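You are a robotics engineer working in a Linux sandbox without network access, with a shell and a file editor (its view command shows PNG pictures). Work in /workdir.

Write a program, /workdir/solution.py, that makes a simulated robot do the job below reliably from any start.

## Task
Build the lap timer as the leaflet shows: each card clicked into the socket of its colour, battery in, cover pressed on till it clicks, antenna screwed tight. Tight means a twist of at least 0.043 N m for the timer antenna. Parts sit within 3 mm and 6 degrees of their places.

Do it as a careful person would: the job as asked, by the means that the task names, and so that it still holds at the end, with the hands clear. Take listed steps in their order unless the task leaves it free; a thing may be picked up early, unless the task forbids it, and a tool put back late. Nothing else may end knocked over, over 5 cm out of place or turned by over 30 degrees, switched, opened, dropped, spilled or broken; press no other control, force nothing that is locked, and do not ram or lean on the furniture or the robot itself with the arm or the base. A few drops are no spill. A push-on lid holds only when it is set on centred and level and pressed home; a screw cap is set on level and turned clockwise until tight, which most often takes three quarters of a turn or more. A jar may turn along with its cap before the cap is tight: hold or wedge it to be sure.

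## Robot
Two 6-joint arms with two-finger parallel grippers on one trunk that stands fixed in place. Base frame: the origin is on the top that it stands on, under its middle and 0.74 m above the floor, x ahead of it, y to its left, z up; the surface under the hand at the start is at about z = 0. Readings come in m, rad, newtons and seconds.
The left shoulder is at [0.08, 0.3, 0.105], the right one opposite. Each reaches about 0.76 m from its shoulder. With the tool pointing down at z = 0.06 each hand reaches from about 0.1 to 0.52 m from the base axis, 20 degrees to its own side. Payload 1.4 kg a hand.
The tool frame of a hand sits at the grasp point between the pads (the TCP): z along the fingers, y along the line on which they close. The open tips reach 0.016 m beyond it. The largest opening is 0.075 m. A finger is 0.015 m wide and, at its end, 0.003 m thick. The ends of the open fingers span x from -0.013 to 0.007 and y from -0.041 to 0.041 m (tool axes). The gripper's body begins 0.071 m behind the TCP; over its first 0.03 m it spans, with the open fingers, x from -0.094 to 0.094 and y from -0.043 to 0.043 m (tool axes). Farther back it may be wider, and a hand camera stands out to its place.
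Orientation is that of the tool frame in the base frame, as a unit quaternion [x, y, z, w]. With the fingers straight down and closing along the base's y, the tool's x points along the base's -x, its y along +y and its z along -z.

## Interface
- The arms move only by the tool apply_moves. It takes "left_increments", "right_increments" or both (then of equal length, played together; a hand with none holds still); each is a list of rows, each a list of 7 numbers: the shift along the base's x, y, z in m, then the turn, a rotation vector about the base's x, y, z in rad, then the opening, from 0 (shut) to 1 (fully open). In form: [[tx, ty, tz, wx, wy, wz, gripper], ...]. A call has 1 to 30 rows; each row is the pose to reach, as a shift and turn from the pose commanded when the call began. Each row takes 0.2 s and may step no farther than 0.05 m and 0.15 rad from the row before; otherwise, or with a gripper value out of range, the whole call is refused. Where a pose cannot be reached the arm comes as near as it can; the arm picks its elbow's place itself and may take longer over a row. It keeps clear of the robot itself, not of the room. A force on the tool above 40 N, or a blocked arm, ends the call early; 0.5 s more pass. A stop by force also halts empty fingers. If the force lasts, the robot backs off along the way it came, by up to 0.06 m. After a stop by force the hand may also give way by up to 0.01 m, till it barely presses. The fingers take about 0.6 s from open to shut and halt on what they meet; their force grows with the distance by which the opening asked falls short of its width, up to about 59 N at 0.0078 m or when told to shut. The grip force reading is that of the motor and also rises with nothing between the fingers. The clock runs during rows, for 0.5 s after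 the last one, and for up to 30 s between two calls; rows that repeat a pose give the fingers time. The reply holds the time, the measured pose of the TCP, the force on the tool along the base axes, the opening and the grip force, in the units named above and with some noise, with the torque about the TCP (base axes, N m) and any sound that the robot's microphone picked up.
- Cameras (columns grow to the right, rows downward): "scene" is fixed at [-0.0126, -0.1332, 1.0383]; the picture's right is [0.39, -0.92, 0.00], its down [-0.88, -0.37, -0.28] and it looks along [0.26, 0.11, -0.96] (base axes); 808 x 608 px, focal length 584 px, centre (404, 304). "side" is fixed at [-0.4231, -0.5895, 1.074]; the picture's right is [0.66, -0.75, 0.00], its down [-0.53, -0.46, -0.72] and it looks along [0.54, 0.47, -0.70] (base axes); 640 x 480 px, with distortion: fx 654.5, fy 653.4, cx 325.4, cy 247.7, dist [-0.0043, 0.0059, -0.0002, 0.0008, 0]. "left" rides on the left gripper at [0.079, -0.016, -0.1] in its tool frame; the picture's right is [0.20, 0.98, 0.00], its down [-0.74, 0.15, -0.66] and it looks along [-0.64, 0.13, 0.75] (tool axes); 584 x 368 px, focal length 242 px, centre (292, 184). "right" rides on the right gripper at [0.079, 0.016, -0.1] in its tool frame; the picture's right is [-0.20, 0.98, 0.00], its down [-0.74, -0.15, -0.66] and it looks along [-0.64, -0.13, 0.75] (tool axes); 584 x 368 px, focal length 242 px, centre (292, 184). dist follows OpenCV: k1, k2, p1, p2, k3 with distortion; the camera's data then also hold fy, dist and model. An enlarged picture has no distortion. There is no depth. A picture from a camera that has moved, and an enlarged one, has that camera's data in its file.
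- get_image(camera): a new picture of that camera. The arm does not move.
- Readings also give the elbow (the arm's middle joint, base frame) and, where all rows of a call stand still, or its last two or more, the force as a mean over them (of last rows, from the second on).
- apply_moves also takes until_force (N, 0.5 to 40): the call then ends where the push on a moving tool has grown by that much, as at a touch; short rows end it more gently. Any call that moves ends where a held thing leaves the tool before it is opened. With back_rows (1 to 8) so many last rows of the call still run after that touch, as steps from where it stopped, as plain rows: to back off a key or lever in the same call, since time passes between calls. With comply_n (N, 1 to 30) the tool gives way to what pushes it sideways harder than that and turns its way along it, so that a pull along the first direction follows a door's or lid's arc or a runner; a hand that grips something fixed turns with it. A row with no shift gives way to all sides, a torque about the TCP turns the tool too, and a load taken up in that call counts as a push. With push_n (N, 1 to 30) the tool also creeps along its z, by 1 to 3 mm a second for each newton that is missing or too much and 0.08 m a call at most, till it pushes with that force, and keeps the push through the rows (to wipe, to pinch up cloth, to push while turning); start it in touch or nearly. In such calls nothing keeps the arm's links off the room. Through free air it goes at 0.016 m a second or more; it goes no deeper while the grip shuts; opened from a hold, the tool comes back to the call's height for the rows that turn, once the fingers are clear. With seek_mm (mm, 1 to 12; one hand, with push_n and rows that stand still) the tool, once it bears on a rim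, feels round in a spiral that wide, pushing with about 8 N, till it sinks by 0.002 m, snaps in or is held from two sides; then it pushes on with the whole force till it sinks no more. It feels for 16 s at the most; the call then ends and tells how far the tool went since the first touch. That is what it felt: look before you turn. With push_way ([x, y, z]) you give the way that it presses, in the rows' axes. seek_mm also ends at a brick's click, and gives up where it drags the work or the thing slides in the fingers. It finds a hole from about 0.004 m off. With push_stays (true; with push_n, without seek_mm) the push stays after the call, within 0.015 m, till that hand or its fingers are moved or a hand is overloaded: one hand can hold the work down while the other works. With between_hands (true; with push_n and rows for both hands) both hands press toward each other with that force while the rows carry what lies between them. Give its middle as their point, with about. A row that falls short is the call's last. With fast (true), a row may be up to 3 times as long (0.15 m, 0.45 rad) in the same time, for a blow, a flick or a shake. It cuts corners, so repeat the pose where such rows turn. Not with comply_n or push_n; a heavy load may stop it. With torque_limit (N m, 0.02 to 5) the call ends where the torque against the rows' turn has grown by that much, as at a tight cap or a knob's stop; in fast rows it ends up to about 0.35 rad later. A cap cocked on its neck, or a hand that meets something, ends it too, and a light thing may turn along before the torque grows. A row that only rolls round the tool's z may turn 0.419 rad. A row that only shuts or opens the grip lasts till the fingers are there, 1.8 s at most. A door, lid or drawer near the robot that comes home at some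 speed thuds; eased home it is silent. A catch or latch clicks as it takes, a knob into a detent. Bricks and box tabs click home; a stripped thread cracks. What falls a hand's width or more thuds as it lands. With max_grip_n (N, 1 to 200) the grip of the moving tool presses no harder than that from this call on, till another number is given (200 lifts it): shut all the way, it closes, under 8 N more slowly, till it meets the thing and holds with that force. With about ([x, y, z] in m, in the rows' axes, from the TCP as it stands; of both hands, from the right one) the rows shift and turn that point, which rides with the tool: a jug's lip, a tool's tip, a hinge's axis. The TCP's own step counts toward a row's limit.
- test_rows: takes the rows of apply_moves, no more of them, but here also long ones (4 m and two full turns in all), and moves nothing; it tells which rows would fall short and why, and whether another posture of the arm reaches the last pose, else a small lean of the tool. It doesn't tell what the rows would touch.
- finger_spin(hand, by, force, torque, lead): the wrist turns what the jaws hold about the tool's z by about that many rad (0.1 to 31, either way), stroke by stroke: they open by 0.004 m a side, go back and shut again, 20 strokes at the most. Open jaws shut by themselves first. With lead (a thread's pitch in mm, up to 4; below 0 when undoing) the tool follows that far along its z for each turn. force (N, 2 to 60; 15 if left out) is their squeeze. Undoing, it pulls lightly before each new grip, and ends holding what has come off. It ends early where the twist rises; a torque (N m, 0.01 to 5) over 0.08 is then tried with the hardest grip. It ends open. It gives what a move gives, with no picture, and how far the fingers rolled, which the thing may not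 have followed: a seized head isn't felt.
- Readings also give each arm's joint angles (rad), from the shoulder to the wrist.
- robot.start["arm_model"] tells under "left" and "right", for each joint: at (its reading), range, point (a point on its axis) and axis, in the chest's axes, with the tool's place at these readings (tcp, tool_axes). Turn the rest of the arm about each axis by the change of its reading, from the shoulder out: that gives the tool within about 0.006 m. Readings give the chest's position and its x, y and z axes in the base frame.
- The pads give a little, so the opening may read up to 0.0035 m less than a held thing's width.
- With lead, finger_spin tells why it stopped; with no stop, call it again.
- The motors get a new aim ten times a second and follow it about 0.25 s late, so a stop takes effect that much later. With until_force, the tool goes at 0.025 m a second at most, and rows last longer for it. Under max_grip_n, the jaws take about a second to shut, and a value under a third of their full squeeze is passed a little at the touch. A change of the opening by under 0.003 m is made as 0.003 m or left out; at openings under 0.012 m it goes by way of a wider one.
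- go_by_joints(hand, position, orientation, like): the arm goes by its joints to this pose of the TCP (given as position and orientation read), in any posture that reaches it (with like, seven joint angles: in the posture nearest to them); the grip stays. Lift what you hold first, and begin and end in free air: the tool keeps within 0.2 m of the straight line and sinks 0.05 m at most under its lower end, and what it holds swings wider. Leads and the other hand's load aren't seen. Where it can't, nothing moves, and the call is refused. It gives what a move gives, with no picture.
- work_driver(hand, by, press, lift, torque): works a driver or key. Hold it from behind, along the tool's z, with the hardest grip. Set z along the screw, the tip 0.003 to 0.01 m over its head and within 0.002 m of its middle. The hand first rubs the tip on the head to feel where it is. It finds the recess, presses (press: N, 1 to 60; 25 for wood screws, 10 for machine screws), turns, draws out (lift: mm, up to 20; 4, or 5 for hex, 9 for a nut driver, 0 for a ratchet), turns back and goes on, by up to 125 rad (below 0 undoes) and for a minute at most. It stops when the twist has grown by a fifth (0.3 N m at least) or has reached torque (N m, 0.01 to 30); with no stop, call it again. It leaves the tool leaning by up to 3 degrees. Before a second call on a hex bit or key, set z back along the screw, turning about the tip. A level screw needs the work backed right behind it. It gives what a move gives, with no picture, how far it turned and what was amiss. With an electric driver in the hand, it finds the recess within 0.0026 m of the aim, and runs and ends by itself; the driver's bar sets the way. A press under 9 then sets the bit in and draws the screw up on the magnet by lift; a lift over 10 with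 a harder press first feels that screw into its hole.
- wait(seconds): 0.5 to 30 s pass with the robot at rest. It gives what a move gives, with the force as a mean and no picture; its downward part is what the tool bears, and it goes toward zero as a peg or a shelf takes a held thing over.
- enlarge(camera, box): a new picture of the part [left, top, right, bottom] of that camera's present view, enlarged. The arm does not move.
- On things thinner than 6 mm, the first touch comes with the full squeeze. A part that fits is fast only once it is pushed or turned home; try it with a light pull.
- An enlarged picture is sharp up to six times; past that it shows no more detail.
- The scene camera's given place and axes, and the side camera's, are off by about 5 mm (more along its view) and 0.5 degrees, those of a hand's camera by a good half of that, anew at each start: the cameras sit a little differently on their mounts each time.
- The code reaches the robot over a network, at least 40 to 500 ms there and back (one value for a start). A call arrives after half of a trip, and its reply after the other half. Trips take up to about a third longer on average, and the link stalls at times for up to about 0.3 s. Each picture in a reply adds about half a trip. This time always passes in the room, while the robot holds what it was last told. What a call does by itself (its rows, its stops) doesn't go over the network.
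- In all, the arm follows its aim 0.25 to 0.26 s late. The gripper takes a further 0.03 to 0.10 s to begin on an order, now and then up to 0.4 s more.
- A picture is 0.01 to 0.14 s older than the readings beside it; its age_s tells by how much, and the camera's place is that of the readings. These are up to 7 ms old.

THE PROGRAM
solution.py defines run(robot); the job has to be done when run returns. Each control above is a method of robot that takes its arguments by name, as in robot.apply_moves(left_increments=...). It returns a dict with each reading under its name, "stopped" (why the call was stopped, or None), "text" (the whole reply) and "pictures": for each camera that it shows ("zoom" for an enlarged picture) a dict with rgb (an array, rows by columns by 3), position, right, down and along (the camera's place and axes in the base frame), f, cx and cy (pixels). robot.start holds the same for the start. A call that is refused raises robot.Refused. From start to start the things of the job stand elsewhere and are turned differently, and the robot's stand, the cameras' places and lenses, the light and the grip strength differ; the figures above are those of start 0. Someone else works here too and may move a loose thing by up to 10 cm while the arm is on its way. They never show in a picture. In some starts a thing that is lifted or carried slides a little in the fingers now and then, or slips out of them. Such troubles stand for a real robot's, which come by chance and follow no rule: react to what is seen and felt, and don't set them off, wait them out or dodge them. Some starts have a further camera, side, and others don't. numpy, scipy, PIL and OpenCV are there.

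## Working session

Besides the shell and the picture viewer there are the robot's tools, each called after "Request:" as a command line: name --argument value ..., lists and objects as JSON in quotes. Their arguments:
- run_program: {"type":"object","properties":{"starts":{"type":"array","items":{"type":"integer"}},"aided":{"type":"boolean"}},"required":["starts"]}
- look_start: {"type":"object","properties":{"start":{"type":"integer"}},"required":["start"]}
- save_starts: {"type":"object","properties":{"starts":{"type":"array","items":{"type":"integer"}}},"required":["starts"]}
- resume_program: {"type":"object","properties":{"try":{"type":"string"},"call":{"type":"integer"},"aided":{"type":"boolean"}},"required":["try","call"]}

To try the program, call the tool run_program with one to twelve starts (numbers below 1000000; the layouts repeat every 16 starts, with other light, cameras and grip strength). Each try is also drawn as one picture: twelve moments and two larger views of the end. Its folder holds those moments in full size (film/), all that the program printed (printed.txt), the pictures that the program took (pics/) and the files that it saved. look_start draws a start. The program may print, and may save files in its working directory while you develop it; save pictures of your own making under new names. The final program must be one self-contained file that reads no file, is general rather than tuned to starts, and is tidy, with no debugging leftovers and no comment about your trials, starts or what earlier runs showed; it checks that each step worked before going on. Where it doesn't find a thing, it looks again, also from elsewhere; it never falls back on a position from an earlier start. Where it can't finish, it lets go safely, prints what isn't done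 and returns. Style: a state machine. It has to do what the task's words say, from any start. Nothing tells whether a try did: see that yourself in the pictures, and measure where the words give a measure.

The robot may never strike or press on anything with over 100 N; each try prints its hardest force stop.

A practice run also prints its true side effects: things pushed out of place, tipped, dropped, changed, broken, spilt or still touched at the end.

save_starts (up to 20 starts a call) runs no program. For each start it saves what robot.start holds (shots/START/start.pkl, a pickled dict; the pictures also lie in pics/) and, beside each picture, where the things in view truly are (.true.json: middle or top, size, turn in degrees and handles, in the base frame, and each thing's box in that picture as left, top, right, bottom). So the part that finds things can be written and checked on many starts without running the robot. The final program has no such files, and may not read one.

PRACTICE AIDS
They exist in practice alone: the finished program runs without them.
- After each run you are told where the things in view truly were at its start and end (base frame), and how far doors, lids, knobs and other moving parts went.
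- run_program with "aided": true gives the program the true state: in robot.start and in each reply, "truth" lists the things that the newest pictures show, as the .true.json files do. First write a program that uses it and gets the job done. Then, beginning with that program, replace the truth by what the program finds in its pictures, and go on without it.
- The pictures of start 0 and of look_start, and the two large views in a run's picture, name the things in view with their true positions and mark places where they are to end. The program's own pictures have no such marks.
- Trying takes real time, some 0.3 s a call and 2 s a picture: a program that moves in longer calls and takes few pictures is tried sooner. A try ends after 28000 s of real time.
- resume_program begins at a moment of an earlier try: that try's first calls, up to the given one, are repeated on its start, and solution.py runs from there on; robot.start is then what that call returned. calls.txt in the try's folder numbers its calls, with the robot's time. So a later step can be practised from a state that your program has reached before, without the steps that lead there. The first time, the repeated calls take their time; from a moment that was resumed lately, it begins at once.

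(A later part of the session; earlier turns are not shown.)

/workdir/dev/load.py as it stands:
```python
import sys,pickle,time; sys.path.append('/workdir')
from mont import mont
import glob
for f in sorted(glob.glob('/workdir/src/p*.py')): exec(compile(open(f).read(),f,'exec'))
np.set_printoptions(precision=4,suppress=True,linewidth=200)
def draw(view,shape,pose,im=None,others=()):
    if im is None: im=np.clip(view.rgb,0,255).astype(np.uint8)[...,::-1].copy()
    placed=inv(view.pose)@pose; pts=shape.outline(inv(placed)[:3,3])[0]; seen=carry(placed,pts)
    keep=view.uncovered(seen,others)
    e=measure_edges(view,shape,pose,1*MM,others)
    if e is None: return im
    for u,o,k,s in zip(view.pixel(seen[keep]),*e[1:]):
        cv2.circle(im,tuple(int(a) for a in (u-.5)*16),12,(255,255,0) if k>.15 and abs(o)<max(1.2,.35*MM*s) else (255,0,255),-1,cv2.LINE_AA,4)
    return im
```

Request:
run_program --starts '[2,3,23,8,14,31,16,17,21,22,26,28]'

```text
start 2: the program ran to its end; ended at 1277 s after 527 calls; force stops 0; side effects: none; picture: runs/025_start2/film.png
truly, at the start (base frame, m): timer battery middle [0.294, 0.026, 0.011], turned 1.0 degrees; red receiver card middle [0.132, -0.012, 0.006], turned 40.0 degrees; yellow receiver card middle [0.24, 0.145, 0.01], turned 0.0 degrees; green receiver card middle [0.268, 0.457, 0.006], turned -44.0 degrees; blue receiver card middle [0.255, 0.203, 0.008], turned -22.0 degrees; white controller card middle [0.377, 0.343, 0.006], turned -65.0 degrees; timer cover middle [0.097, -0.131, 0.019], turned -13.0 degrees; timer antenna middle [0.312, 0.332, 0.045], turned -90.0 degrees; card holder middle [0.312, 0.236, 0.007], turned -90.0 degrees; propeller guard middle [0.225, -0.288, 0.11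], turned -90.0 degrees; spinner nut middle [0.225, -0.288, 0.086], turned -90.0 degrees; broken red propeller middle [0.234, -0.282, 0.071], turned -145.0 degrees; thrust rig leaflet middle [0.524, -0.42, 0.133], turned -90.0 degrees; lap timer leaflet middle [0.521, 0.157, 0.133], turned -90.0 degrees; black thumb nut middle [0.225, -0.37, 0.11], turned -90.0 degrees; black thumb nut middle [0.225, -0.206, 0.11], turned -90.0 degrees
truly, at the end (base frame, m): timer battery middle [0.195, 0.165, 0.024], turned -90.0 degrees; red receiver card middle [0.195, 0.308, 0.032], turned -90.0 degrees; yellow receiver card middle [0.195, 0.282, 0.032], turned -90.0 degrees; green receiver card middle [0.195, 0.256, 0.032], turned -90.0 degrees; blue receiver card middle [0.195, 0.23, 0.032], turned -90.0 degrees; white controller card middle [0.195, 0.204, 0.032], turned -90.0 degrees; timer cover middle [0.195, 0.232, 0.037], turned 90.0 degrees; timer antenna middle [0.195, 0.351, 0.063], turned -119.0 degrees; black thumb nut middle [0.225, -0.37, 0.11], turned -90.0 degrees; propeller guard middle [0.225, -0.288, 0.11], turned -90.0 degrees; spinner nut middle [0.225, -0.288, 0.086], turned -90.0 degrees; broken red propeller middle [0.234, -0.282, 0.071], turned -145.0 degrees; green test propeller middle [0.172, -0.595, 0.023], turned -90.0 degrees; black thumb nut middle [0.225, -0.206, 0.11], turned -90.0 degrees; propeller peg middle [0.172, -0.595, 0.013], turned -90.0 degrees; scrap tray middle [0.29, -0.61, 0.015], turned -90.0 degrees
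Trying again, as the red card did not go home.
The lap timer is built.

start 3: the program ran to its end; ended at 688 s after 363 calls; force stops 0; side effects: none; picture: runs/025_start3/film.png
truly, at the start (base frame, m): timer battery middle [0.143, -0.039, 0.011], turned 80.0 degrees; red receiver card middle [0.354, 0.147, 0.006], turned 87.0 degrees; yellow receiver card middle [0.254, 0.461, 0.006], turned 6.0 degrees; green receiver card middle [0.344, 0.224, 0.012], turned 3.0 degrees; blue receiver card middle [0.044, 0.17, 0.006], turned 171.0 degrees; white controller card middle [0.381, 0.486, 0.006], turned 156.0 degrees; timer cover middle [0.322, 0.076, 0.019], turned -6.0 degrees; timer antenna middle [0.372, 0.397, 0.045], turned -89.0 degrees; card holder middle [0.374, 0.301, 0.007], turned -89.0 degrees; black thumb nut middle [0.275, -0.32, 0.11], turned -90.0 degrees; propeller guard middle [0.275, -0.238, 0.111], turned -90.0 degrees; spinner nut middle [0.275, -0.238, 0.086], turned -90.0 degrees; broken red propeller middle [0.284, -0.232, 0.071], turned -145.0 degrees; black thumb nut middle [0.275, -0.156, 0.11], turned -90.0 degrees; thrust rig leaflet middle [0.574, -0.37, 0.133], turned -90.0 degrees; lap timer leaflet middle [0.574, 0.2, 0.133], turned -90.0 degrees
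truly, at the end (base frame, m): timer battery middle [0.143, -0.039, 0.011], turned 80.0 degrees; red receiver card middle [0.245, 0.358, 0.032], turned -90.0 degrees; yellow receiver card middle [0.245, 0.331, 0.032], turned -91.0 degrees; green receiver card middle [0.245, 0.306, 0.032], turned 90.0 degrees; blue receiver card middle [0.044, 0.17, 0.006], turned 171.0 degrees; white controller card middle [0.381, 0.486, 0.006], turned 156.0 degrees; timer cover middle [0.322, 0.076, 0.019], turned -6.0 degrees; timer antenna middle [0.372, 0.397, 0.045], turned -89.0 degrees; black thumb nut middle [0.275, -0.32, 0.11], turned -90.0 degrees; green test propeller middle [0.222, -0.545, 0.023], turned -90.0 degrees; propeller peg middle [0.222, -0.545, 0.013], turned -90.0 degrees; propeller guard middle [0.275, -0.238, 0.111], turned -90.0 degrees; spinner nut middle [0.275, -0.238, 0.086], turned -90.0 degrees; broken red propeller middle [0.284, -0.232, 0.071], turned -145.0 degrees; scrap tray middle [0.34, -0.56, 0.015], turned -90.0 degrees; card holder middle [0.374, 0.301, 0.007], turned -89.0 degrees
Trying again, as the left arm was stopped: stopped in row 15 (left hand): the arm was blocked (arm near the robot's body); the commanded pose is now the measured one.
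Trying again, as the left arm did not get where it should.
Trying again, as the left arm did not get where it should.
Trying again, as the left arm did not get where it should.
Trying again, as the left arm did not get where it should.
Trying again, as the left arm did not get where it should.
Trying again, as the left arm did not get where it should.
Trying again, as the left arm did not get where it should.
Trying again, as the left arm did not get where it should.
Trying again, as the left arm did not get where it should.
Not fitted: blue card, white card, battery, cover, antenna.

start 23: the program ran to its end; ended at 1099 s after 475 calls; force stops 0; side effects: none; picture: runs/025_start23/film.png
truly, at the start (base frame, m): timer battery middle [0.114, 0.003, 0.011], turned 45.0 degrees; red receiver card middle [0.271, -0.011, 0.006], turned -53.0 degrees; yellow receiver card middle [0.427, 0.144, 0.006], turned -67.0 degrees; green receiver card middle [0.191, 0.308, 0.008], turned 169.0 degrees; blue receiver card middle [0.398, -0.007, 0.006], turned -65.0 degrees; white controller card middle [0.394, 0.057, 0.006], turned 178.0 degrees; timer cover middle [0.238, 0.095, 0.019], turned -7.0 degrees; timer antenna middle [0.344, 0.393, 0.045], turned -72.0 degrees; card holder middle [0.374, 0.301, 0.007], turned -72.0 degrees; black thumb nut middle [0.275, -0.32, 0.11], turned -90.0 degrees; propeller guard middle [0.275, -0.238, 0.111], turned -90.0 degrees; broken red propeller middle [0.284, -0.232, 0.071], turned -145.0 degrees; black thumb nut middle [0.275, -0.156, 0.11], turned -90.0 degrees; thrust rig leaflet middle [0.574, -0.37, 0.133], turned -90.0 degrees; lap timer leaflet middle [0.572, 0.158, 0.133], turned -93.0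 degrees; scrap tray middle [0.34, -0.56, 0.015], turned -90.0 degrees
truly, at the end (base frame, m): timer battery middle [0.245, 0.216, 0.024], turned -90.0 degrees; red receiver card middle [0.245, 0.358, 0.032], turned -90.0 degrees; yellow receiver card middle [0.245, 0.332, 0.032], turned -90.0 degrees; green receiver card middle [0.245, 0.306, 0.032], turned -90.0 degrees; blue receiver card middle [0.245, 0.28, 0.032], turned -91.0 degrees; white controller card middle [0.245, 0.254, 0.032], turned -90.0 degrees; timer cover middle [0.245, 0.282, 0.037], turned -90.0 degrees; timer antenna middle [0.245, 0.401, 0.063], turned -101.0 degrees; black thumb nut middle [0.275, -0.32, 0.11], turned -90.0 degrees; green test propeller middle [0.222, -0.545, 0.023], turned -90.0 degrees; propeller peg middle [0.222, -0.545, 0.013], turned -90.0 degrees; propeller guard middle [0.275, -0.238, 0.111], turned -90.0 degrees; broken red propeller middle [0.284, -0.232, 0.071], turned -145.0 degrees; scrap tray middle [0.34, -0.56, 0.015], turned -90.0 degrees; card holder middle [0.374, 0.301, 0.007], turned -72.0 degrees; black thumb nut middle [0.275, -0.156, 0.11], turned -90.0 degrees
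The lap timer is built.

start 8: the program ran to its end; ended at 1051 s after 502 calls; force stops 0; side effects: none; picture: runs/025_start8/film.png
truly, at the start (base frame, m): timer battery middle [0.156, 0.087, 0.011], turned 167.0 degrees; red receiver card middle [0.323, 0.359, 0.006], turned -75.0 degrees; yellow receiver card middle [0.271, -0.044, 0.006], turned 145.0 degrees; green receiver card middle [0.413, 0.009, 0.006], turned -85.0 degrees; blue receiver card middle [0.442, 0.205, 0.006], turned -18.0 degrees; white controller card middle [0.342, -0.047, 0.006], turned -16.0 degrees; timer cover middle [0.414, -0.177, 0.019], turned -177.0 degrees; timer antenna middle [0.379, 0.275, 0.045], turned -91.0 degrees; propeller guard middle [0.275, -0.338, 0.111], turned -90.0 degrees; spinner nut middle [0.275, -0.338, 0.086], turned -90.0 degrees; broken red propeller middle [0.284, -0.332, 0.071], turned -145.0 degrees; card holder middle [0.377, 0.179, 0.007], turned -91.0 degrees; black thumb nut middle [0.275, -0.42, 0.11], turned -90.0 degrees; thrust rig leaflet middle [0.574, -0.47, 0.133], turned -90.0 degrees; lap timer leaflet middle [0.574, 0.1, 0.133], turned -90.0 degrees; scrap tray middle [0.34, -0.66, 0.015], turned -90.0 degrees
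truly, at the end (base frame, m): timer battery middle [0.245, 0.116, 0.024], turned 89.0 degrees; red receiver card middle [0.245, 0.258, 0.032], turned -90.0 degrees; yellow receiver card middle [0.245, 0.232, 0.032], turned -90.0 degrees; green receiver card middle [0.245, 0.206, 0.032], turned -90.0 degrees; blue receiver card middle [0.245, 0.18, 0.032], turned -90.0 degrees; white controller card middle [0.245, 0.154, 0.032], turned -90.0 degrees; timer cover middle [0.245, 0.182, 0.037], turned 90.0 degrees; timer antenna middle [0.245, 0.301, 0.063], turned -139.0 degrees; black thumb nut middle [0.275, -0.42, 0.11], turned -90.0 degrees; propeller guard middle [0.275, -0.338, 0.111], turned -90.0 degrees; spinner nut middle [0.275, -0.338, 0.086], turned -90.0 degrees; broken red propeller middle [0.284, -0.332, 0.071], turned -145.0 degrees; black thumb nut middle [0.275, -0.256, 0.11], turned -90.0 degrees; green test propeller middle [0.222, -0.645, 0.023], turned -90.0 degrees; propeller peg middle [0.222, -0.645, 0.013], turned -90.0 degrees; scrap tray middle [0.34, -0.66, 0.015], turned -90.0 degrees
Trying again, as the battery stands on the rim of its bay.
The lap timer is built.

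start 14: the program ran to its end; ended at 1159 s after 485 calls; force stops 0; side effects: none; picture: runs/025_start14/film.png
truly, at the start (base frame, m): timer battery middle [0.374, 0.066, 0.011], turned 164.0 degrees; red receiver card middle [0.268, 0.412, 0.006], turned 55.0 degrees; yellow receiver card middle [0.384, 0.18, 0.008], turned -174.0 degrees; green receiver card middle [0.447, 0.035, 0.006], turned -28.0 degrees; blue receiver card middle [0.328, 0.459, 0.006], turned -73.0 degrees; white controller card middle [0.28, 0.025, 0.006], turned -13.0 degrees; timer cover middle [0.47, -0.157, 0.019], turned -94.0 degrees; timer antenna middle [0.442, 0.332, 0.045], turned -96.0 degrees; propeller guard middle [0.325, -0.288, 0.111], turned -90.0 degrees; broken red propeller middle [0.334, -0.282, 0.071], turned -145.0 degrees; black thumb nut middle [0.325, -0.37, 0.11], turned -90.0 degrees; black thumb nut middle [0.325, -0.206, 0.11], turned -90.0 degrees; card holder middle [0.432, 0.237, 0.007], turned -96.0 degrees; thrust rig leaflet middle [0.624, -0.42, 0.133], turned -90.0 degrees; lap timer leaflet middle [0.634, 0.15, 0.133], turned -91.0 degrees; scrap tray middle [0.39, -0.61, 0.015], turned -90.0 degrees
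truly, at the end (base frame, m): timer battery middle [0.295, 0.165, 0.024], turned 89.0 degrees; red receiver card middle [0.295, 0.308, 0.032], turned -91.0 degrees; yellow receiver card middle [0.295, 0.282, 0.032], turned -91.0 degrees; green receiver card middle [0.295, 0.256, 0.032], turned -90.0 degrees; blue receiver card middle [0.295, 0.231, 0.032], turned -90.0 degrees; white controller card middle [0.295, 0.204, 0.032], turned -90.0 degrees; timer cover middle [0.295, 0.232, 0.037], turned -90.0 degrees; timer antenna middle [0.295, 0.351, 0.063], turned 13.0 degrees; black thumb nut middle [0.325, -0.37, 0.11], turned -90.0 degrees; propeller guard middle [0.325, -0.288, 0.111], turned -90.0 degrees; broken red propeller middle [0.334, -0.282, 0.071], turned -145.0 degrees; green test propeller middle [0.272, -0.595, 0.023], turned -90.0 degrees; propeller peg middle [0.272, -0.595, 0.013], turned -90.0 degrees; black thumb nut middle [0.325, -0.206, 0.11], turned -90.0 degrees; scrap tray middle [0.39, -0.61, 0.015], turned -90.0 degrees; card holder middle [0.432, 0.237, 0.007], turned -96.0 degrees
The lap timer is built.

start 31: the program ran to its end; ended at 982 s after 496 calls; force stops 0; side effects: none; picture: runs/025_start31/film.png
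truly, at the start (base frame, m): timer battery middle [0.354, 0.024, 0.011], turned -36.0 degrees; red receiver card middle [0.428, 0.123, 0.006], turned 94.0 degrees; yellow receiver card middle [0.438, 0.206, 0.006], turned 116.0 degrees; green receiver card middle [0.151, 0.193, 0.006], turned -155.0 degrees; blue receiver card middle [0.353, 0.442, 0.006], turned -144.0 degrees; white controller card middle [0.273, 0.11, 0.006], turned -72.0 degrees; timer cover middle [0.128, -0.006, 0.019], turned 85.0 degrees; timer antenna middle [0.336, 0.362, 0.045], turned -94.0 degrees; black thumb nut middle [0.275, -0.32, 0.11], turned -90.0 degrees; card holder middle [0.33, 0.266, 0.007], turned -94.0 degrees; propeller guard middle [0.275, -0.238, 0.111], turned -90.0 degrees; broken red propeller middle [0.284, -0.232, 0.071], turned -145.0 degrees; black thumb nut middle [0.275, -0.156, 0.11], turned -90.0 degrees; thrust rig leaflet middle [0.574, -0.37, 0.133], turned -90.0 degrees; lap timer leaflet middle [0.584, 0.167, 0.133], turned -90.0 degrees; scrap tray middle [0.34, -0.56, 0.015], turned -90.0 degrees
truly, at the end (base frame, m): timer battery middle [0.245, 0.215, 0.024], turned -91.0 degrees; red receiver card middle [0.245, 0.358, 0.032], turned -91.0 degrees; yellow receiver card middle [0.245, 0.332, 0.032], turned -91.0 degrees; green receiver card middle [0.245, 0.306, 0.032], turned -90.0 degrees; blue receiver card middle [0.245, 0.279, 0.032], turned -90.0 degrees; white controller card middle [0.245, 0.254, 0.032], turned -90.0 degrees; timer cover middle [0.245, 0.282, 0.037], turned 90.0 degrees; timer antenna middle [0.245, 0.401, 0.063], turned 178.0 degrees; black thumb nut middle [0.275, -0.32, 0.11], turned -90.0 degrees; green test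 propeller middle [0.222, -0.545, 0.023], turned -90.0 degrees; propeller guard middle [0.275, -0.238, 0.111], turned -90.0 degrees; propeller peg middle [0.222, -0.545, 0.013], turned -90.0 degrees; broken red propeller middle [0.284, -0.232, 0.071], turned -145.0 degrees; scrap tray middle [0.34, -0.56, 0.015], turned -90.0 degrees; black thumb nut middle [0.275, -0.156, 0.11], turned -90.0 degrees; card holder middle [0.33, 0.266, 0.007], turned -94.0 degrees
The lap timer is built.

start 16: the program ran to its end; ended at 1159 s after 554 calls; force stops 0; side effects: none; picture: runs/025_start16/film.png
truly, at the start (base frame, m): timer battery middle [0.121, -0.086, 0.011], turned -23.0 degrees; red receiver card middle [0.483, 0.148, 0.006], turned 73.0 degrees; yellow receiver card middle [0.321, -0.065, 0.006], turned -164.0 degrees; green receiver card middle [0.352, 0.17, 0.006], turned -78.0 degrees; blue receiver card middle [0.416, 0.297, 0.006], turned -104.0 degrees; white controller card middle [0.258, -0.033, 0.006], turned -81.0 degrees; timer cover middle [0.426, -0.189, 0.019], turned 151.0 degrees; timer antenna middle [0.412, 0.232, 0.045], turned -90.0 degrees; black thumb nut middle [0.325, -0.306, 0.11], turned -90.0 degrees; propeller guard middle [0.325, -0.388, 0.111], turned -90.0 degrees; spinner nut middle [0.325, -0.388, 0.086], turned -90.0 degrees; broken red propeller middle [0.334, -0.382, 0.071], turned -145.0 degrees; black thumb nut middle [0.325, -0.47, 0.11], turned -90.0 degrees; card holder middle [0.412, 0.136, 0.007], turned -90.0 degrees; lap timer leaflet middle [0.628, 0.122, 0.133], turned -91.0 degrees; thrust rig leaflet middle [0.624, -0.52, 0.133], turned -90.0 degrees
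truly, at the end (base frame, m): timer battery middle [0.295, 0.066, 0.024], turned -90.0 degrees; red receiver card middle [0.295, 0.208, 0.032], turned -90.0 degrees; yellow receiver card middle [0.295, 0.182, 0.032], turned -91.0 degrees; green receiver card middle [0.295, 0.156, 0.032], turned -90.0 degrees; blue receiver card middle [0.295, 0.13, 0.032], turned -89.0 degrees; white controller card middle [0.295, 0.104, 0.032], turned -90.0 degrees; timer cover middle [0.295, 0.132, 0.037], turned -90.0 degrees; timer antenna middle [0.295, 0.251, 0.063], turned 163.0 degrees; black thumb nut middle [0.325, -0.47, 0.11], turned -90.0 degrees; propeller guard middle [0.325, -0.388, 0.111], turned -90.0 degrees; spinner nut middle [0.325, -0.388, 0.086], turned -90.0 degrees; broken red propeller middle [0.334, -0.382, 0.071], turned -145.0 degrees; black thumb nut middle [0.325, -0.306, 0.11], turned -90.0 degrees; green test propeller middle [0.272, -0.695, 0.023], turned -90.0 degrees; propeller peg middle [0.272, -0.695, 0.013], turned -90.0 degrees; scrap tray middle [0.39, -0.71, 0.015], turned -90.0 degrees
Trying again, as the yellow card slipped from the right hand.
The lap timer is built.

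start 17: the program ran to its end; ended at 1108 s after 502 calls; force stops 0; side effects: none; picture: runs/025_start17/film.png
truly, at the start (base frame, m): timer battery middle [0.118, -0.034, 0.011], turned -147.0 degrees; red receiver card middle [0.261, -0.032, 0.006], turned -121.0 degrees; yellow receiver card middle [0.261, 0.324, 0.006], turned -47.0 degrees; green receiver card middle [0.392, -0.07, 0.006], turned 77.0 degrees; blue receiver card middle [0.244, -0.094, 0.006], turned 176.0 degrees; white controller card middle [0.247, 0.063, 0.009], turned 0.0 degrees; timer cover middle [0.355, -0.215, 0.019], turned 78.0 degrees; timer antenna middle [0.325, 0.235, 0.045], turned -94.0 degrees; black thumb nut middle [0.225, -0.306, 0.11], turned -90.0 degrees; propeller guard middle [0.225, -0.388, 0.111], turned -90.0 degrees; broken red propeller middle [0.234, -0.382, 0.071], turned -145.0 degrees; spinner nut middle [0.225, -0.388, 0.086], turned -90.0 degrees; card holder middle [0.319, 0.139, 0.007], turned -94.0 degrees; black thumb nut middle [0.225, -0.47, 0.11], turned -90.0 degrees; thrust rig leaflet middle [0.524, -0.52, 0.133], turned -90.0 degrees; lap timer leaflet middle [0.524, 0.05, 0.133], turned -90.0 degrees
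truly, at the end (base frame, m): timer battery middle [0.195, 0.066, 0.024], turned 91.0 degrees; red receiver card middle [0.195, 0.208, 0.032], turned -90.0 degrees; yellow receiver card middle [0.195, 0.182, 0.032], turned -90.0 degrees; green receiver card middle [0.195, 0.156, 0.032], turned -90.0 degrees; blue receiver card middle [0.195, 0.13, 0.032], turned -90.0 degrees; white controller card middle [0.195, 0.104, 0.032], turned -90.0 degrees; timer cover middle [0.195, 0.132, 0.037], turned 90.0 degrees; timer antenna middle [0.195, 0.251, 0.063], turned -162.0 degrees; black thumb nut middle [0.225, -0.47, 0.11], turned -90.0 degrees; propeller guard middle [0.225, -0.388, 0.111], turned -90.0 degrees; spinner nut middle [0.225, -0.388, 0.086], turned -90.0 degrees; broken red propeller middle [0.234, -0.382, 0.071], turned -145.0 degrees; black thumb nut middle [0.225, -0.306, 0.11], turned -90.0 degrees; green test propeller middle [0.172, -0.695, 0.023], turned -90.0 degrees; propeller peg middle [0.172, -0.695, 0.013], turned -90.0 degrees; thrust rig leaflet middle [0.524, -0.52, 0.133], turned -90.0 degrees
The lap timer is built.

start 21: the program ran to its end; ended at 1185 s after 573 calls; force stops 0; side effects: none; picture: runs/025_start21/film.png
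truly, at the start (base frame, m): timer battery middle [0.026, -0.106, 0.011], turned -39.0 degrees; red receiver card middle [0.271, 0.001, 0.006], turned -128.0 degrees; yellow receiver card middle [0.383, 0.092, 0.006], turned 80.0 degrees; green receiver card middle [0.238, 0.303, 0.006], turned -106.0 degrees; blue receiver card middle [0.269, 0.13, 0.008], turned -174.0 degrees; white controller card middle [0.341, -0.033, 0.006], turned 67.0 degrees; timer cover middle [0.214, -0.136, 0.019], turned 129.0 degrees; timer antenna middle [0.296, 0.227, 0.045], turned -84.0 degrees; black thumb nut middle [0.225, -0.306, 0.11], turned -90.0 degrees; propeller guard middle [0.225, -0.388, 0.111], turned -90.0 degrees; broken red propeller middle [0.234, -0.382, 0.071], turned -145.0 degrees; spinner nut middle [0.225, -0.388, 0.086], turned -90.0 degrees; card holder middle [0.306, 0.131, 0.007], turned -84.0 degrees; black thumb nut middle [0.225, -0.47, 0.11], turned -90.0 degrees; thrust rig leaflet middle [0.524, -0.52, 0.133], turned -90.0 degrees; lap timer leaflet middle [0.524, 0.05, 0.133], turned -90.0 degrees
truly, at the end (base frame, m): timer battery middle [0.195, 0.066, 0.024], turned -91.0 degrees; red receiver card middle [0.195, 0.208, 0.032], turned -91.0 degrees; yellow receiver card middle [0.195, 0.182, 0.032], turned -90.0 degrees; green receiver card middle [0.195, 0.156, 0.032], turned -90.0 degrees; blue receiver card middle [0.195, 0.13, 0.032], turned -90.0 degrees; white controller card middle [0.195, 0.104, 0.032], turned -90.0 degrees; timer cover middle [0.195, 0.132, 0.037], turned 90.0 degrees; timer antenna middle [0.195, 0.251, 0.063], turned -72.0 degrees; black thumb nut middle [0.225, -0.47, 0.11], turned -90.0 degrees; propeller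 guard middle [0.225, -0.388, 0.111], turned -90.0 degrees; spinner nut middle [0.225, -0.388, 0.086], turned -90.0 degrees; broken red propeller middle [0.234, -0.382, 0.071], turned -145.0 degrees; black thumb nut middle [0.225, -0.306, 0.11], turned -90.0 degrees; green test propeller middle [0.172, -0.695, 0.023], turned -90.0 degrees; propeller peg middle [0.172, -0.695, 0.013], turned -90.0 degrees; thrust rig leaflet middle [0.524, -0.52, 0.133], turned -90.0 degrees
Trying again, as the right hand was stopped: out of reach.
Trying again, as the battery slipped from the right hand.
Trying again, as the right hand is blocked.
Trying again, as the right hand was stopped: out of reach.
Trying again, as the right hand was stopped: out of reach.
The lap timer is built.

start 22: the program ran to its end; ended at 1140 s after 600 calls; force stops 0; side effects: none; picture: runs/025_start22/film.png
truly, at the start (base frame, m): timer battery middle [0.121, -0.177, 0.011], turned 25.0 degrees; red receiver card middle [0.16, 0.091, 0.006], turned -106.0 degrees; yellow receiver card middle [0.488, -0.033, 0.006], turned 43.0 degrees; green receiver card middle [0.48, 0.236, 0.006], turned -8.0 degrees; blue receiver card middle [0.481, 0.055, 0.006], turned 134.0 degrees; white controller card middle [0.36, 0.289, 0.006], turned -86.0 degrees; timer cover middle [0.418, -0.165, 0.019], turned -131.0 degrees; timer antenna middle [0.412, 0.232, 0.045], turned -90.0 degrees; black thumb nut middle [0.325, -0.306, 0.11], turned -90.0 degrees; propeller guard middle [0.325, -0.388, 0.111], turned -90.0 degrees; broken red propeller middle [0.334, -0.382, 0.071], turned -145.0 degrees; black thumb nut middle [0.325, -0.47, 0.11], turned -90.0 degrees; card holder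 middle [0.412, 0.136, 0.007], turned -90.0 degrees; thrust rig leaflet middle [0.624, -0.52, 0.133], turned -90.0 degrees; lap timer leaflet middle [0.628, 0.048, 0.133], turned -89.0 degrees; scrap tray middle [0.39, -0.71, 0.015], turned -90.0 degrees
truly, at the end (base frame, m): timer battery middle [0.295, 0.065, 0.024], turned -91.0 degrees; red receiver card middle [0.295, 0.208, 0.032], turned -90.0 degrees; yellow receiver card middle [0.295, 0.182, 0.032], turned 90.0 degrees; green receiver card middle [0.295, 0.156, 0.032], turned -90.0 degrees; blue receiver card middle [0.295, 0.13, 0.032], turned -90.0 degrees; white controller card middle [0.295, 0.104, 0.032], turned -91.0 degrees; timer cover middle [0.295, 0.132, 0.037], turned -90.0 degrees; timer antenna middle [0.295, 0.251, 0.063], turned 161.0 degrees; black thumb nut middle [0.325, -0.47, 0.11], turned -90.0 degrees; propeller guard middle [0.325, -0.388, 0.111], turned -90.0 degrees; spinner nut middle [0.325, -0.388, 0.086], turned -90.0 degrees; broken red propeller middle [0.334, -0.382, 0.071], turned -145.0 degrees; black thumb nut middle [0.325, -0.306, 0.11], turned -90.0 degrees; green test propeller middle [0.272, -0.695, 0.023], turned -90.0 degrees; propeller peg middle [0.272, -0.695, 0.013], turned -90.0 degrees; scrap tray middle [0.39, -0.71, 0.015], turned -90.0 degrees
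Trying again, as the yellow card is not seen in the hand.
Trying again, as the yellow card is not seen in the hand.
Trying again, as the yellow card is not seen in the hand.
The lap timer is built.

start 26: the program ran to its end; ended at 966 s after 499 calls; force stops 0; side effects: none; picture: runs/025_start26/film.png
truly, at the start (base frame, m): timer battery middle [0.152, -0.071, 0.011], turned 101.0 degrees; red receiver card middle [0.339, 0.298, 0.006], turned 87.0 degrees; yellow receiver card middle [0.24, -0.061, 0.006], turned -49.0 degrees; green receiver card middle [0.183, 0.344, 0.006], turned -102.0 degrees; blue receiver card middle [0.355, -0.041, 0.006], turned -133.0 degrees; white controller card middle [0.275, 0.163, 0.008], turned 172.0 degrees; timer cover middle [0.306, -0.184, 0.019], turned 12.0 degrees; timer antenna middle [0.325, 0.231, 0.045], turned -98.0 degrees; black thumb nut middle [0.225, -0.306, 0.11], turned -90.0 degrees; propeller guard middle [0.225, -0.388, 0.111], turned -90.0 degrees; broken red propeller middle [0.234, -0.382, 0.071], turned -145.0 degrees; spinner nut middle [0.225, -0.388, 0.086], turned -90.0 degrees; card holder middle [0.312, 0.136, 0.007], turned -98.0 degrees; black thumb nut middle [0.225, -0.47, 0.11], turned -90.0 degrees; thrust rig leaflet middle [0.524, -0.52, 0.133], turned -90.0 degrees; lap timer leaflet middle [0.532, 0.053, 0.133], turned -91.0 degrees
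truly, at the end (base frame, m): timer battery middle [0.195, 0.065, 0.024], turned 90.0 degrees; red receiver card middle [0.195, 0.208, 0.032], turned -91.0 degrees; yellow receiver card middle [0.195, 0.182, 0.032], turned -91.0 degrees; green receiver card middle [0.195, 0.156, 0.032], turned -91.0 degrees; blue receiver card middle [0.195, 0.13, 0.032], turned -90.0 degrees; white controller card middle [0.195, 0.104, 0.032], turned -90.0 degrees; timer cover middle [0.195, 0.132, 0.037], turned -90.0 degrees; timer antenna middle [0.195, 0.251, 0.063], turned -86.0 degrees; black thumb nut middle [0.225, -0.47, 0.11], turned -90.0 degrees; propeller guard middle [0.225, -0.388, 0.111], turned -90.0 degrees; spinner nut middle [0.225, -0.388, 0.086], turned -90.0 degrees; broken red propeller middle [0.234, -0.382, 0.071], turned -145.0 degrees; black thumb nut middle [0.225, -0.306, 0.11], turned -90.0 degrees; green test propeller middle [0.172, -0.695, 0.023], turned -90.0 degrees; propeller peg middle [0.172, -0.695, 0.013], turned -90.0 degrees; scrap tray middle [0.29, -0.71, 0.015], turned -90.0 degrees
The lap timer is built.

start 28: the program ran to its end; ended at 956 s after 444 calls; force stops 0; side effects: none; picture: runs/025_start28/film.png
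truly, at the start (base frame, m): timer battery middle [0.286, -0.131, 0.011], turned 85.0 degrees; red receiver card middle [0.209, 0.1, 0.006], turned 45.0 degrees; yellow receiver card middle [0.128, 0.077, 0.006], turned 27.0 degrees; green receiver card middle [0.372, 0.264, 0.006], turned -17.0 degrees; blue receiver card middle [0.401, -0.001, 0.006], turned 158.0 degrees; white controller card middle [0.266, -0.044, 0.006], turned -77.0 degrees; timer cover middle [0.412, -0.23, 0.019], turned 165.0 degrees; timer antenna middle [0.424, 0.269, 0.045], turned -102.0 degrees; black thumb nut middle [0.325, -0.306, 0.11], turned -90.0 degrees; propeller guard middle [0.325, -0.388, 0.111], turned -90.0 degrees; spinner nut middle [0.325, -0.388, 0.086], turned -90.0 degrees; broken red propeller middle [0.334, -0.382, 0.071], turned -145.0 degrees; card holder middle [0.404, 0.175, 0.007], turned -102.0 degrees; black thumb nut middle [0.325, -0.47, 0.11], turned -90.0 degrees; lap timer leaflet middle [0.595, 0.101, 0.133], turned -87.0 degrees; thrust rig leaflet middle [0.624, -0.52, 0.133], turned -90.0 degrees
truly, at the end (base frame, m): timer battery middle [0.295, 0.065, 0.024], turned 89.0 degrees; red receiver card middle [0.295, 0.208, 0.032], turned -90.0 degrees; yellow receiver card middle [0.295, 0.182, 0.032], turned -90.0 degrees; green receiver card middle [0.295, 0.156, 0.032], turned -90.0 degrees; blue receiver card middle [0.295, 0.13, 0.032], turned -90.0 degrees; white controller card middle [0.295, 0.104, 0.032], turned -90.0 degrees; timer cover middle [0.295, 0.132, 0.037], turned -90.0 degrees; timer antenna middle [0.295, 0.251, 0.063], turned 8.0 degrees; black thumb nut middle [0.325, -0.47, 0.11], turned -90.0 degrees; propeller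 guard middle [0.325, -0.388, 0.111], turned -90.0 degrees; spinner nut middle [0.325, -0.388, 0.086], turned -90.0 degrees; broken red propeller middle [0.334, -0.382, 0.071], turned -145.0 degrees; black thumb nut middle [0.325, -0.306, 0.11], turned -90.0 degrees; green test propeller middle [0.272, -0.695, 0.023], turned -90.0 degrees; propeller peg middle [0.272, -0.695, 0.013], turned -90.0 degrees; scrap tray middle [0.39, -0.71, 0.015], turned -90.0 degrees
The lap timer is built.
```

```bash
cd /workdir && cp -r src src_025 && grep -n -A45 "APPROACH blue" runs/025_start3/log.txt | cut -c1-330 | head -70; cat dev/plays.py; cat dev/show.py
```

```text
186:APPROACH blue card call=269 t=495 real=741
187-    grip plan left score 3.1 direct False open 0.037 tilt 0 [0.047 0.17  0.018]
188-    note left 500.0 ["left hand out of reach, approached as far as the arm can: row 15 (row 15: the arm would meet the robot's body; short by 0.02 m and 0.07 rad)", "stopped in row 15 (left hand): the arm was blocked (arm near the robot's body); the commanded pose is now the measured one"] stopped in row 15 (left hand): the 
189-  !! Trouble("the left arm was stopped: stopped in row 15 (left hand): the arm was blocked (arm near the robot's body); the commanded pose is now the measured one")
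190-RECOVER blue card call=270 t=500 real=746
191-FIND blue card call=270 t=500 real=746
192-      fit#99 [103] blue card q 0.83 n 113 moved [-1.4 -1.6 -8.9  0.4  0.4  5.8] at [ 39.2 169.8  -3.4] 1.1s
193:APPROACH blue card call=274 t=504 real=753
194-    grip plan left score 2.9 direct False open 0.037 tilt 12 [0.048 0.17  0.018]
195-    note left 511.3 ["left hand out of reach, approached as far as the arm can: row 12 (row 12: the arm would meet the robot's body; short by 0.007 m and 0.017 rad)"] None
196-    note left 513.4 ["left hand out of reach, approached as far as the arm can: row 1 (row 1: the arm would meet the robot's body; short by 0.018 m and 0.052 rad)"] None
197-    note left 515.5 ["left hand out of reach, approached as far as the arm can: row 1 (row 1: the arm would meet the robot's body; short by 0.018 m and 0.052 rad)"] None
198-  !! Trouble('the left arm did not get where it should')
199-RECOVER blue card call=279 t=516 real=762
200-FIND blue card call=279 t=516 real=762
201-      fit#100 [105] blue card q 0.84 n 114 moved [-1.4 -1.7 -9.1  0.4  0.3  5.8] at [ 39.2 169.8  -3.6] 1.2s
202:APPROACH blue card call=283 t=520 real=770
203-    grip plan left score 2.8 direct False open 0.037 tilt 12 [0.047 0.17  0.018]
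204-    note left 531.8 ["left hand out of reach, approached as far as the arm can: row 4 (row 4: the arm would meet the robot's body; short by 0.012 m and 0.122 rad)"] None
205-    note left 533.8 ["left hand out of reach, approached as far as the arm can: row 1 (row 1: the arm would meet the robot's body; short by 0.004 m and 0.035 rad)"] None
206-    note left 535.8 ["left hand out of reach, approached as far as the arm can: row 1 (row 1: the arm would meet the robot's body; short by 0.008 m and 0.087 rad)"] None
207-  !! Trouble('the left arm did not get where it should')
208-RECOVER blue card call=289 t=536 real=782
209-FIND blue card call=289 t=536 real=782
210-      fit#101 [107] blue card q 0.85 n 115 moved [-1.4 -1.6 -9.   0.4  0.4  5.8] at [ 39.2 169.8  -3.5] 0.9s
211:APPROACH blue card call=294 t=545 real=796
212-    grip plan left score 2.7 direct False open 0.037 tilt 12 [0.045 0.17  0.018]
213-    note left 552.9 ["left hand out of reach, approached as far as the arm can: row 15 (row 15: the arm would meet the robot's body; short by 0.009 m and 0.017 rad)"] None
214-    note left 554.9 ["left hand out of reach, approached as far as the arm can: row 1 (row 1: the arm would meet the robot's body; short by 0.011 m and 0.035 rad)"] None
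215-    note left 557.0 ["left hand out of reach, approached as far as the arm can: row 1 (row 1: the arm would meet the robot's body; short by 0.012 m and 0.035 rad)"] None
216-  !! Trouble('the left arm did not get where it should')
217-RECOVER blue card call=299 t=557 real=805
218-FIND blue card call=299 t=557 real=805
219-      fit#102 [109] blue card q 0.85 n 115 moved [-1.4 -1.6 -8.8  0.4  0.3  5.8] at [ 39.3 169.8  -3.3] 0.8s
220:APPROACH blue card call=303 t=562 real=813
221-    grip plan left score 2.6 direct False open 0.037 tilt 0 [0.045 0.17  0.017]
222-    note left 573.8 ["left hand out of reach, approached as far as the arm can: row 4 (row 4: the arm would meet the robot's body; short by 0.009 m and 0.105 rad)"] None
223-    note left 575.8 ["left hand out of reach, approached as far as the arm can: row 1 (row 1: the arm would meet the robot's body; short by 0.008 m and 0.087 rad)"] None
224-    note left 577.9 ["left hand out of reach, approached as far as the arm can: row 1 (row 1: the arm would meet the robot's body; short by 0.008 m and 0.087 rad)"] None
225-  !! Trouble('the left arm did not get where it should')
226-RECOVER blue card call=309 t=578 real=825
227-FIND blue card call=309 t=578 real=825
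228-      fit#103 [111] blue card q 0.83 n 113 moved [-1.4 -1.6 -8.8  0.4  0.4  5.8] at [ 39.2 169.8  -3.3] 0.9s
229:APPROACH blue card call=314 t=587 real=838
230-    grip plan left score 2.4 direct False open 0.037 tilt 24 [0.05  0.17  0.018]
231-    note left 594.4 ["left hand out of reach, approached as far as the arm can: row 13 (row 13: the arm would meet the robot's body; short by 0.012 m and 0.052 rad)"] None
232-    note left 596.4 ["left hand out of reach, approached as far as the arm can: row 1 (row 1: the arm would meet the robot's body; short by 0.021 m and 0.087 rad)"] None
233-    note left 598.5 ["left hand out of reach, approached as far as the arm can: row 1 (row 1: the arm would meet the robot's body; short by 0.02 m and 0.07 rad)"] None
234-  !! Trouble('the left arm did not get where it should')
235-RECOVER blue card call=319 t=598 real=849
236-FIND blue card call=319 t=598 real=849
237-      fit#104 [113] blue card q 0.83 n 113 moved [-1.4 -1.6 -8.8  0.4  0.3  5.8] at [ 39.2 169.8  -3.3] 0.9s
238:APPROACH blue card call=323 t=603 real=860
239-    grip plan left score 2.4 direct False open 0.037 tilt 34 [0.051 0.169 0.018]
240-    note left 610.3 ["left hand out of reach, approached as far as the arm can: row 14 (row 14: the arm would meet the robot's body; short by 0.017 m and 0.07 rad)"] None
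241-    note left 612.3 ["left hand out of reach, approached as far as the arm can: row 1 (row 1: the arm would meet the robot's body; short by 0.02 m and 0.087 rad)"] None
242-    note left 614.5 ["left hand out of reach, approached as far as the arm can: row 1 (row 1: the arm would meet the robot's body; short by 0.021 m and 0.087 rad)"] None
243-  !! Trouble('the left arm did not get where it should')
244-RECOVER blue card call=328 t=614 real=870
245-FIND blue card call=328 t=614 real=870
246-      fit#105 [115] blue card q 0.85 n 116 moved [-1.4 -1.7 -9.1  0.3  0.4  5.8] at [ 39.2 169.8  -3.6] 0.0s
247:APPROACH blue card call=332 t=619 real=878
248-    grip plan left score 2.3 direct False open 0.037 tilt 24 [0.043 0.171 0.019]
249-    note left 626.0 ["left hand out of reach, approached as far as the arm can: row 17 (row 17: the arm would meet the robot's body; short by 0.012 m and 0.052 rad)"] None
250-    note left 628.1 ["left hand out of reach, approached as far as the arm can: row 1 (row 1: the arm would meet the robot's body; short by 0.011 m and 0.052 rad)"] None
251-    note left 630.2 ["left hand out of reach, approached as far as the arm can: row 1 (row 1: the arm would meet the robot's body; short by 0.01 m and 0.035 rad)"] None
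252-  !! Trouble('the left arm did not get where it should')
253-RECOVER blue card call=337 t=630 real=888
254-FIND blue card call=337 t=630 real=888
255-      fit#106 [117] blue card q 0.84 n 114 moved [-1.4 -1.6 -9.   0.5  0.3  5.8] at [ 39.2 169.8  -3.5] 0.8s
# usage: plays.py run t0 t1 : tool poses, aim and reached
exec(open('/workdir/dev/load.py').read())
run=glob.glob('/workdir/runs/*'+sys.argv[1])[-1]; t0,t1=map(float,sys.argv[2:4])
P=pickle.load(open(run+'/plays.pkl','rb')); A={}
for s in ('left','right'):
    a=Arm.__new__(Arm); a.sign=1 if s=='left' else -1; A[s]=a
np.set_printoptions(precision=1,suppress=True,linewidth=200)
for p in P:
    if t0<=p['clock']<=t1:
        a=A[p['side']]; T=lambda q:(p['correction']@a.forward(q+p['offsets']))
        print('%.1f'%p['clock'],p['side'],len(p['qs']),'at',T(p['start'])[:3,3]*1000,'aim',T(p['qs'][-1])[:3,3]*1000,'lead mrad',(p['qs'][-1]-p['start'])*1000,'open %.0f'%(p['opening']*1000), 'q', (p['start']*10).round(0)/10)
# usage: show.py run fit#... : draws fits on their views
exec(open('/workdir/dev/load.py').read())
SH={t.name:t.shape for t in [make_timer(),make_holder(),make_battery(),make_cover(),make_antenna()]+[make_card(c) for c in CARD_COLOURS]}
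def loadview(run,vid,pose=None):
    d=pickle.load(open(f'{run}/v{vid:03d}.pkl','rb')); pic=dict(d['pic'],rgb=cv2.imread(f'{run}/v{vid:03d}.png')[...,::-1])
    scr=[]
    if d['screens']:
        for p,m in d['screens']:
            w=min(d['hands'],key=lambda h:apart(inv(d['pose'])@h[1],p)[0])[0]; scr.append((hand_shape(w),p,m))
    return View(pic,d['gains'],d['pose'] if pose is None else pose,scr,d.get('balls',np.zeros((0,4))))
def loadfit(run,k):
    f=pickle.load(open(f'{run}/fits.pkl','rb'))[k]
    return f,[loadview(run,v,p) for v,p,_ in f['views']]
if __name__=='__main__':
    run=glob.glob('/workdir/runs/*'+sys.argv[1])[-1]; ims=[]
    for k in sys.argv[2:]:
        if k[0]=='v': ims.append(cv2.imread(f'{run}/v{int(k[1:]):03d}.png')); continue
        f,views=loadfit(run,int(k))
        for v in views: ims.append(draw(v,SH[f['name']],f['result'][0],others=[(SH[n],p) for n,p in f['others']]))
    mont(ims,'/workdir/pics/a.png',min(len(ims),2) if len(ims)<5 else 3,584 if len(ims)<5 else 480)
```

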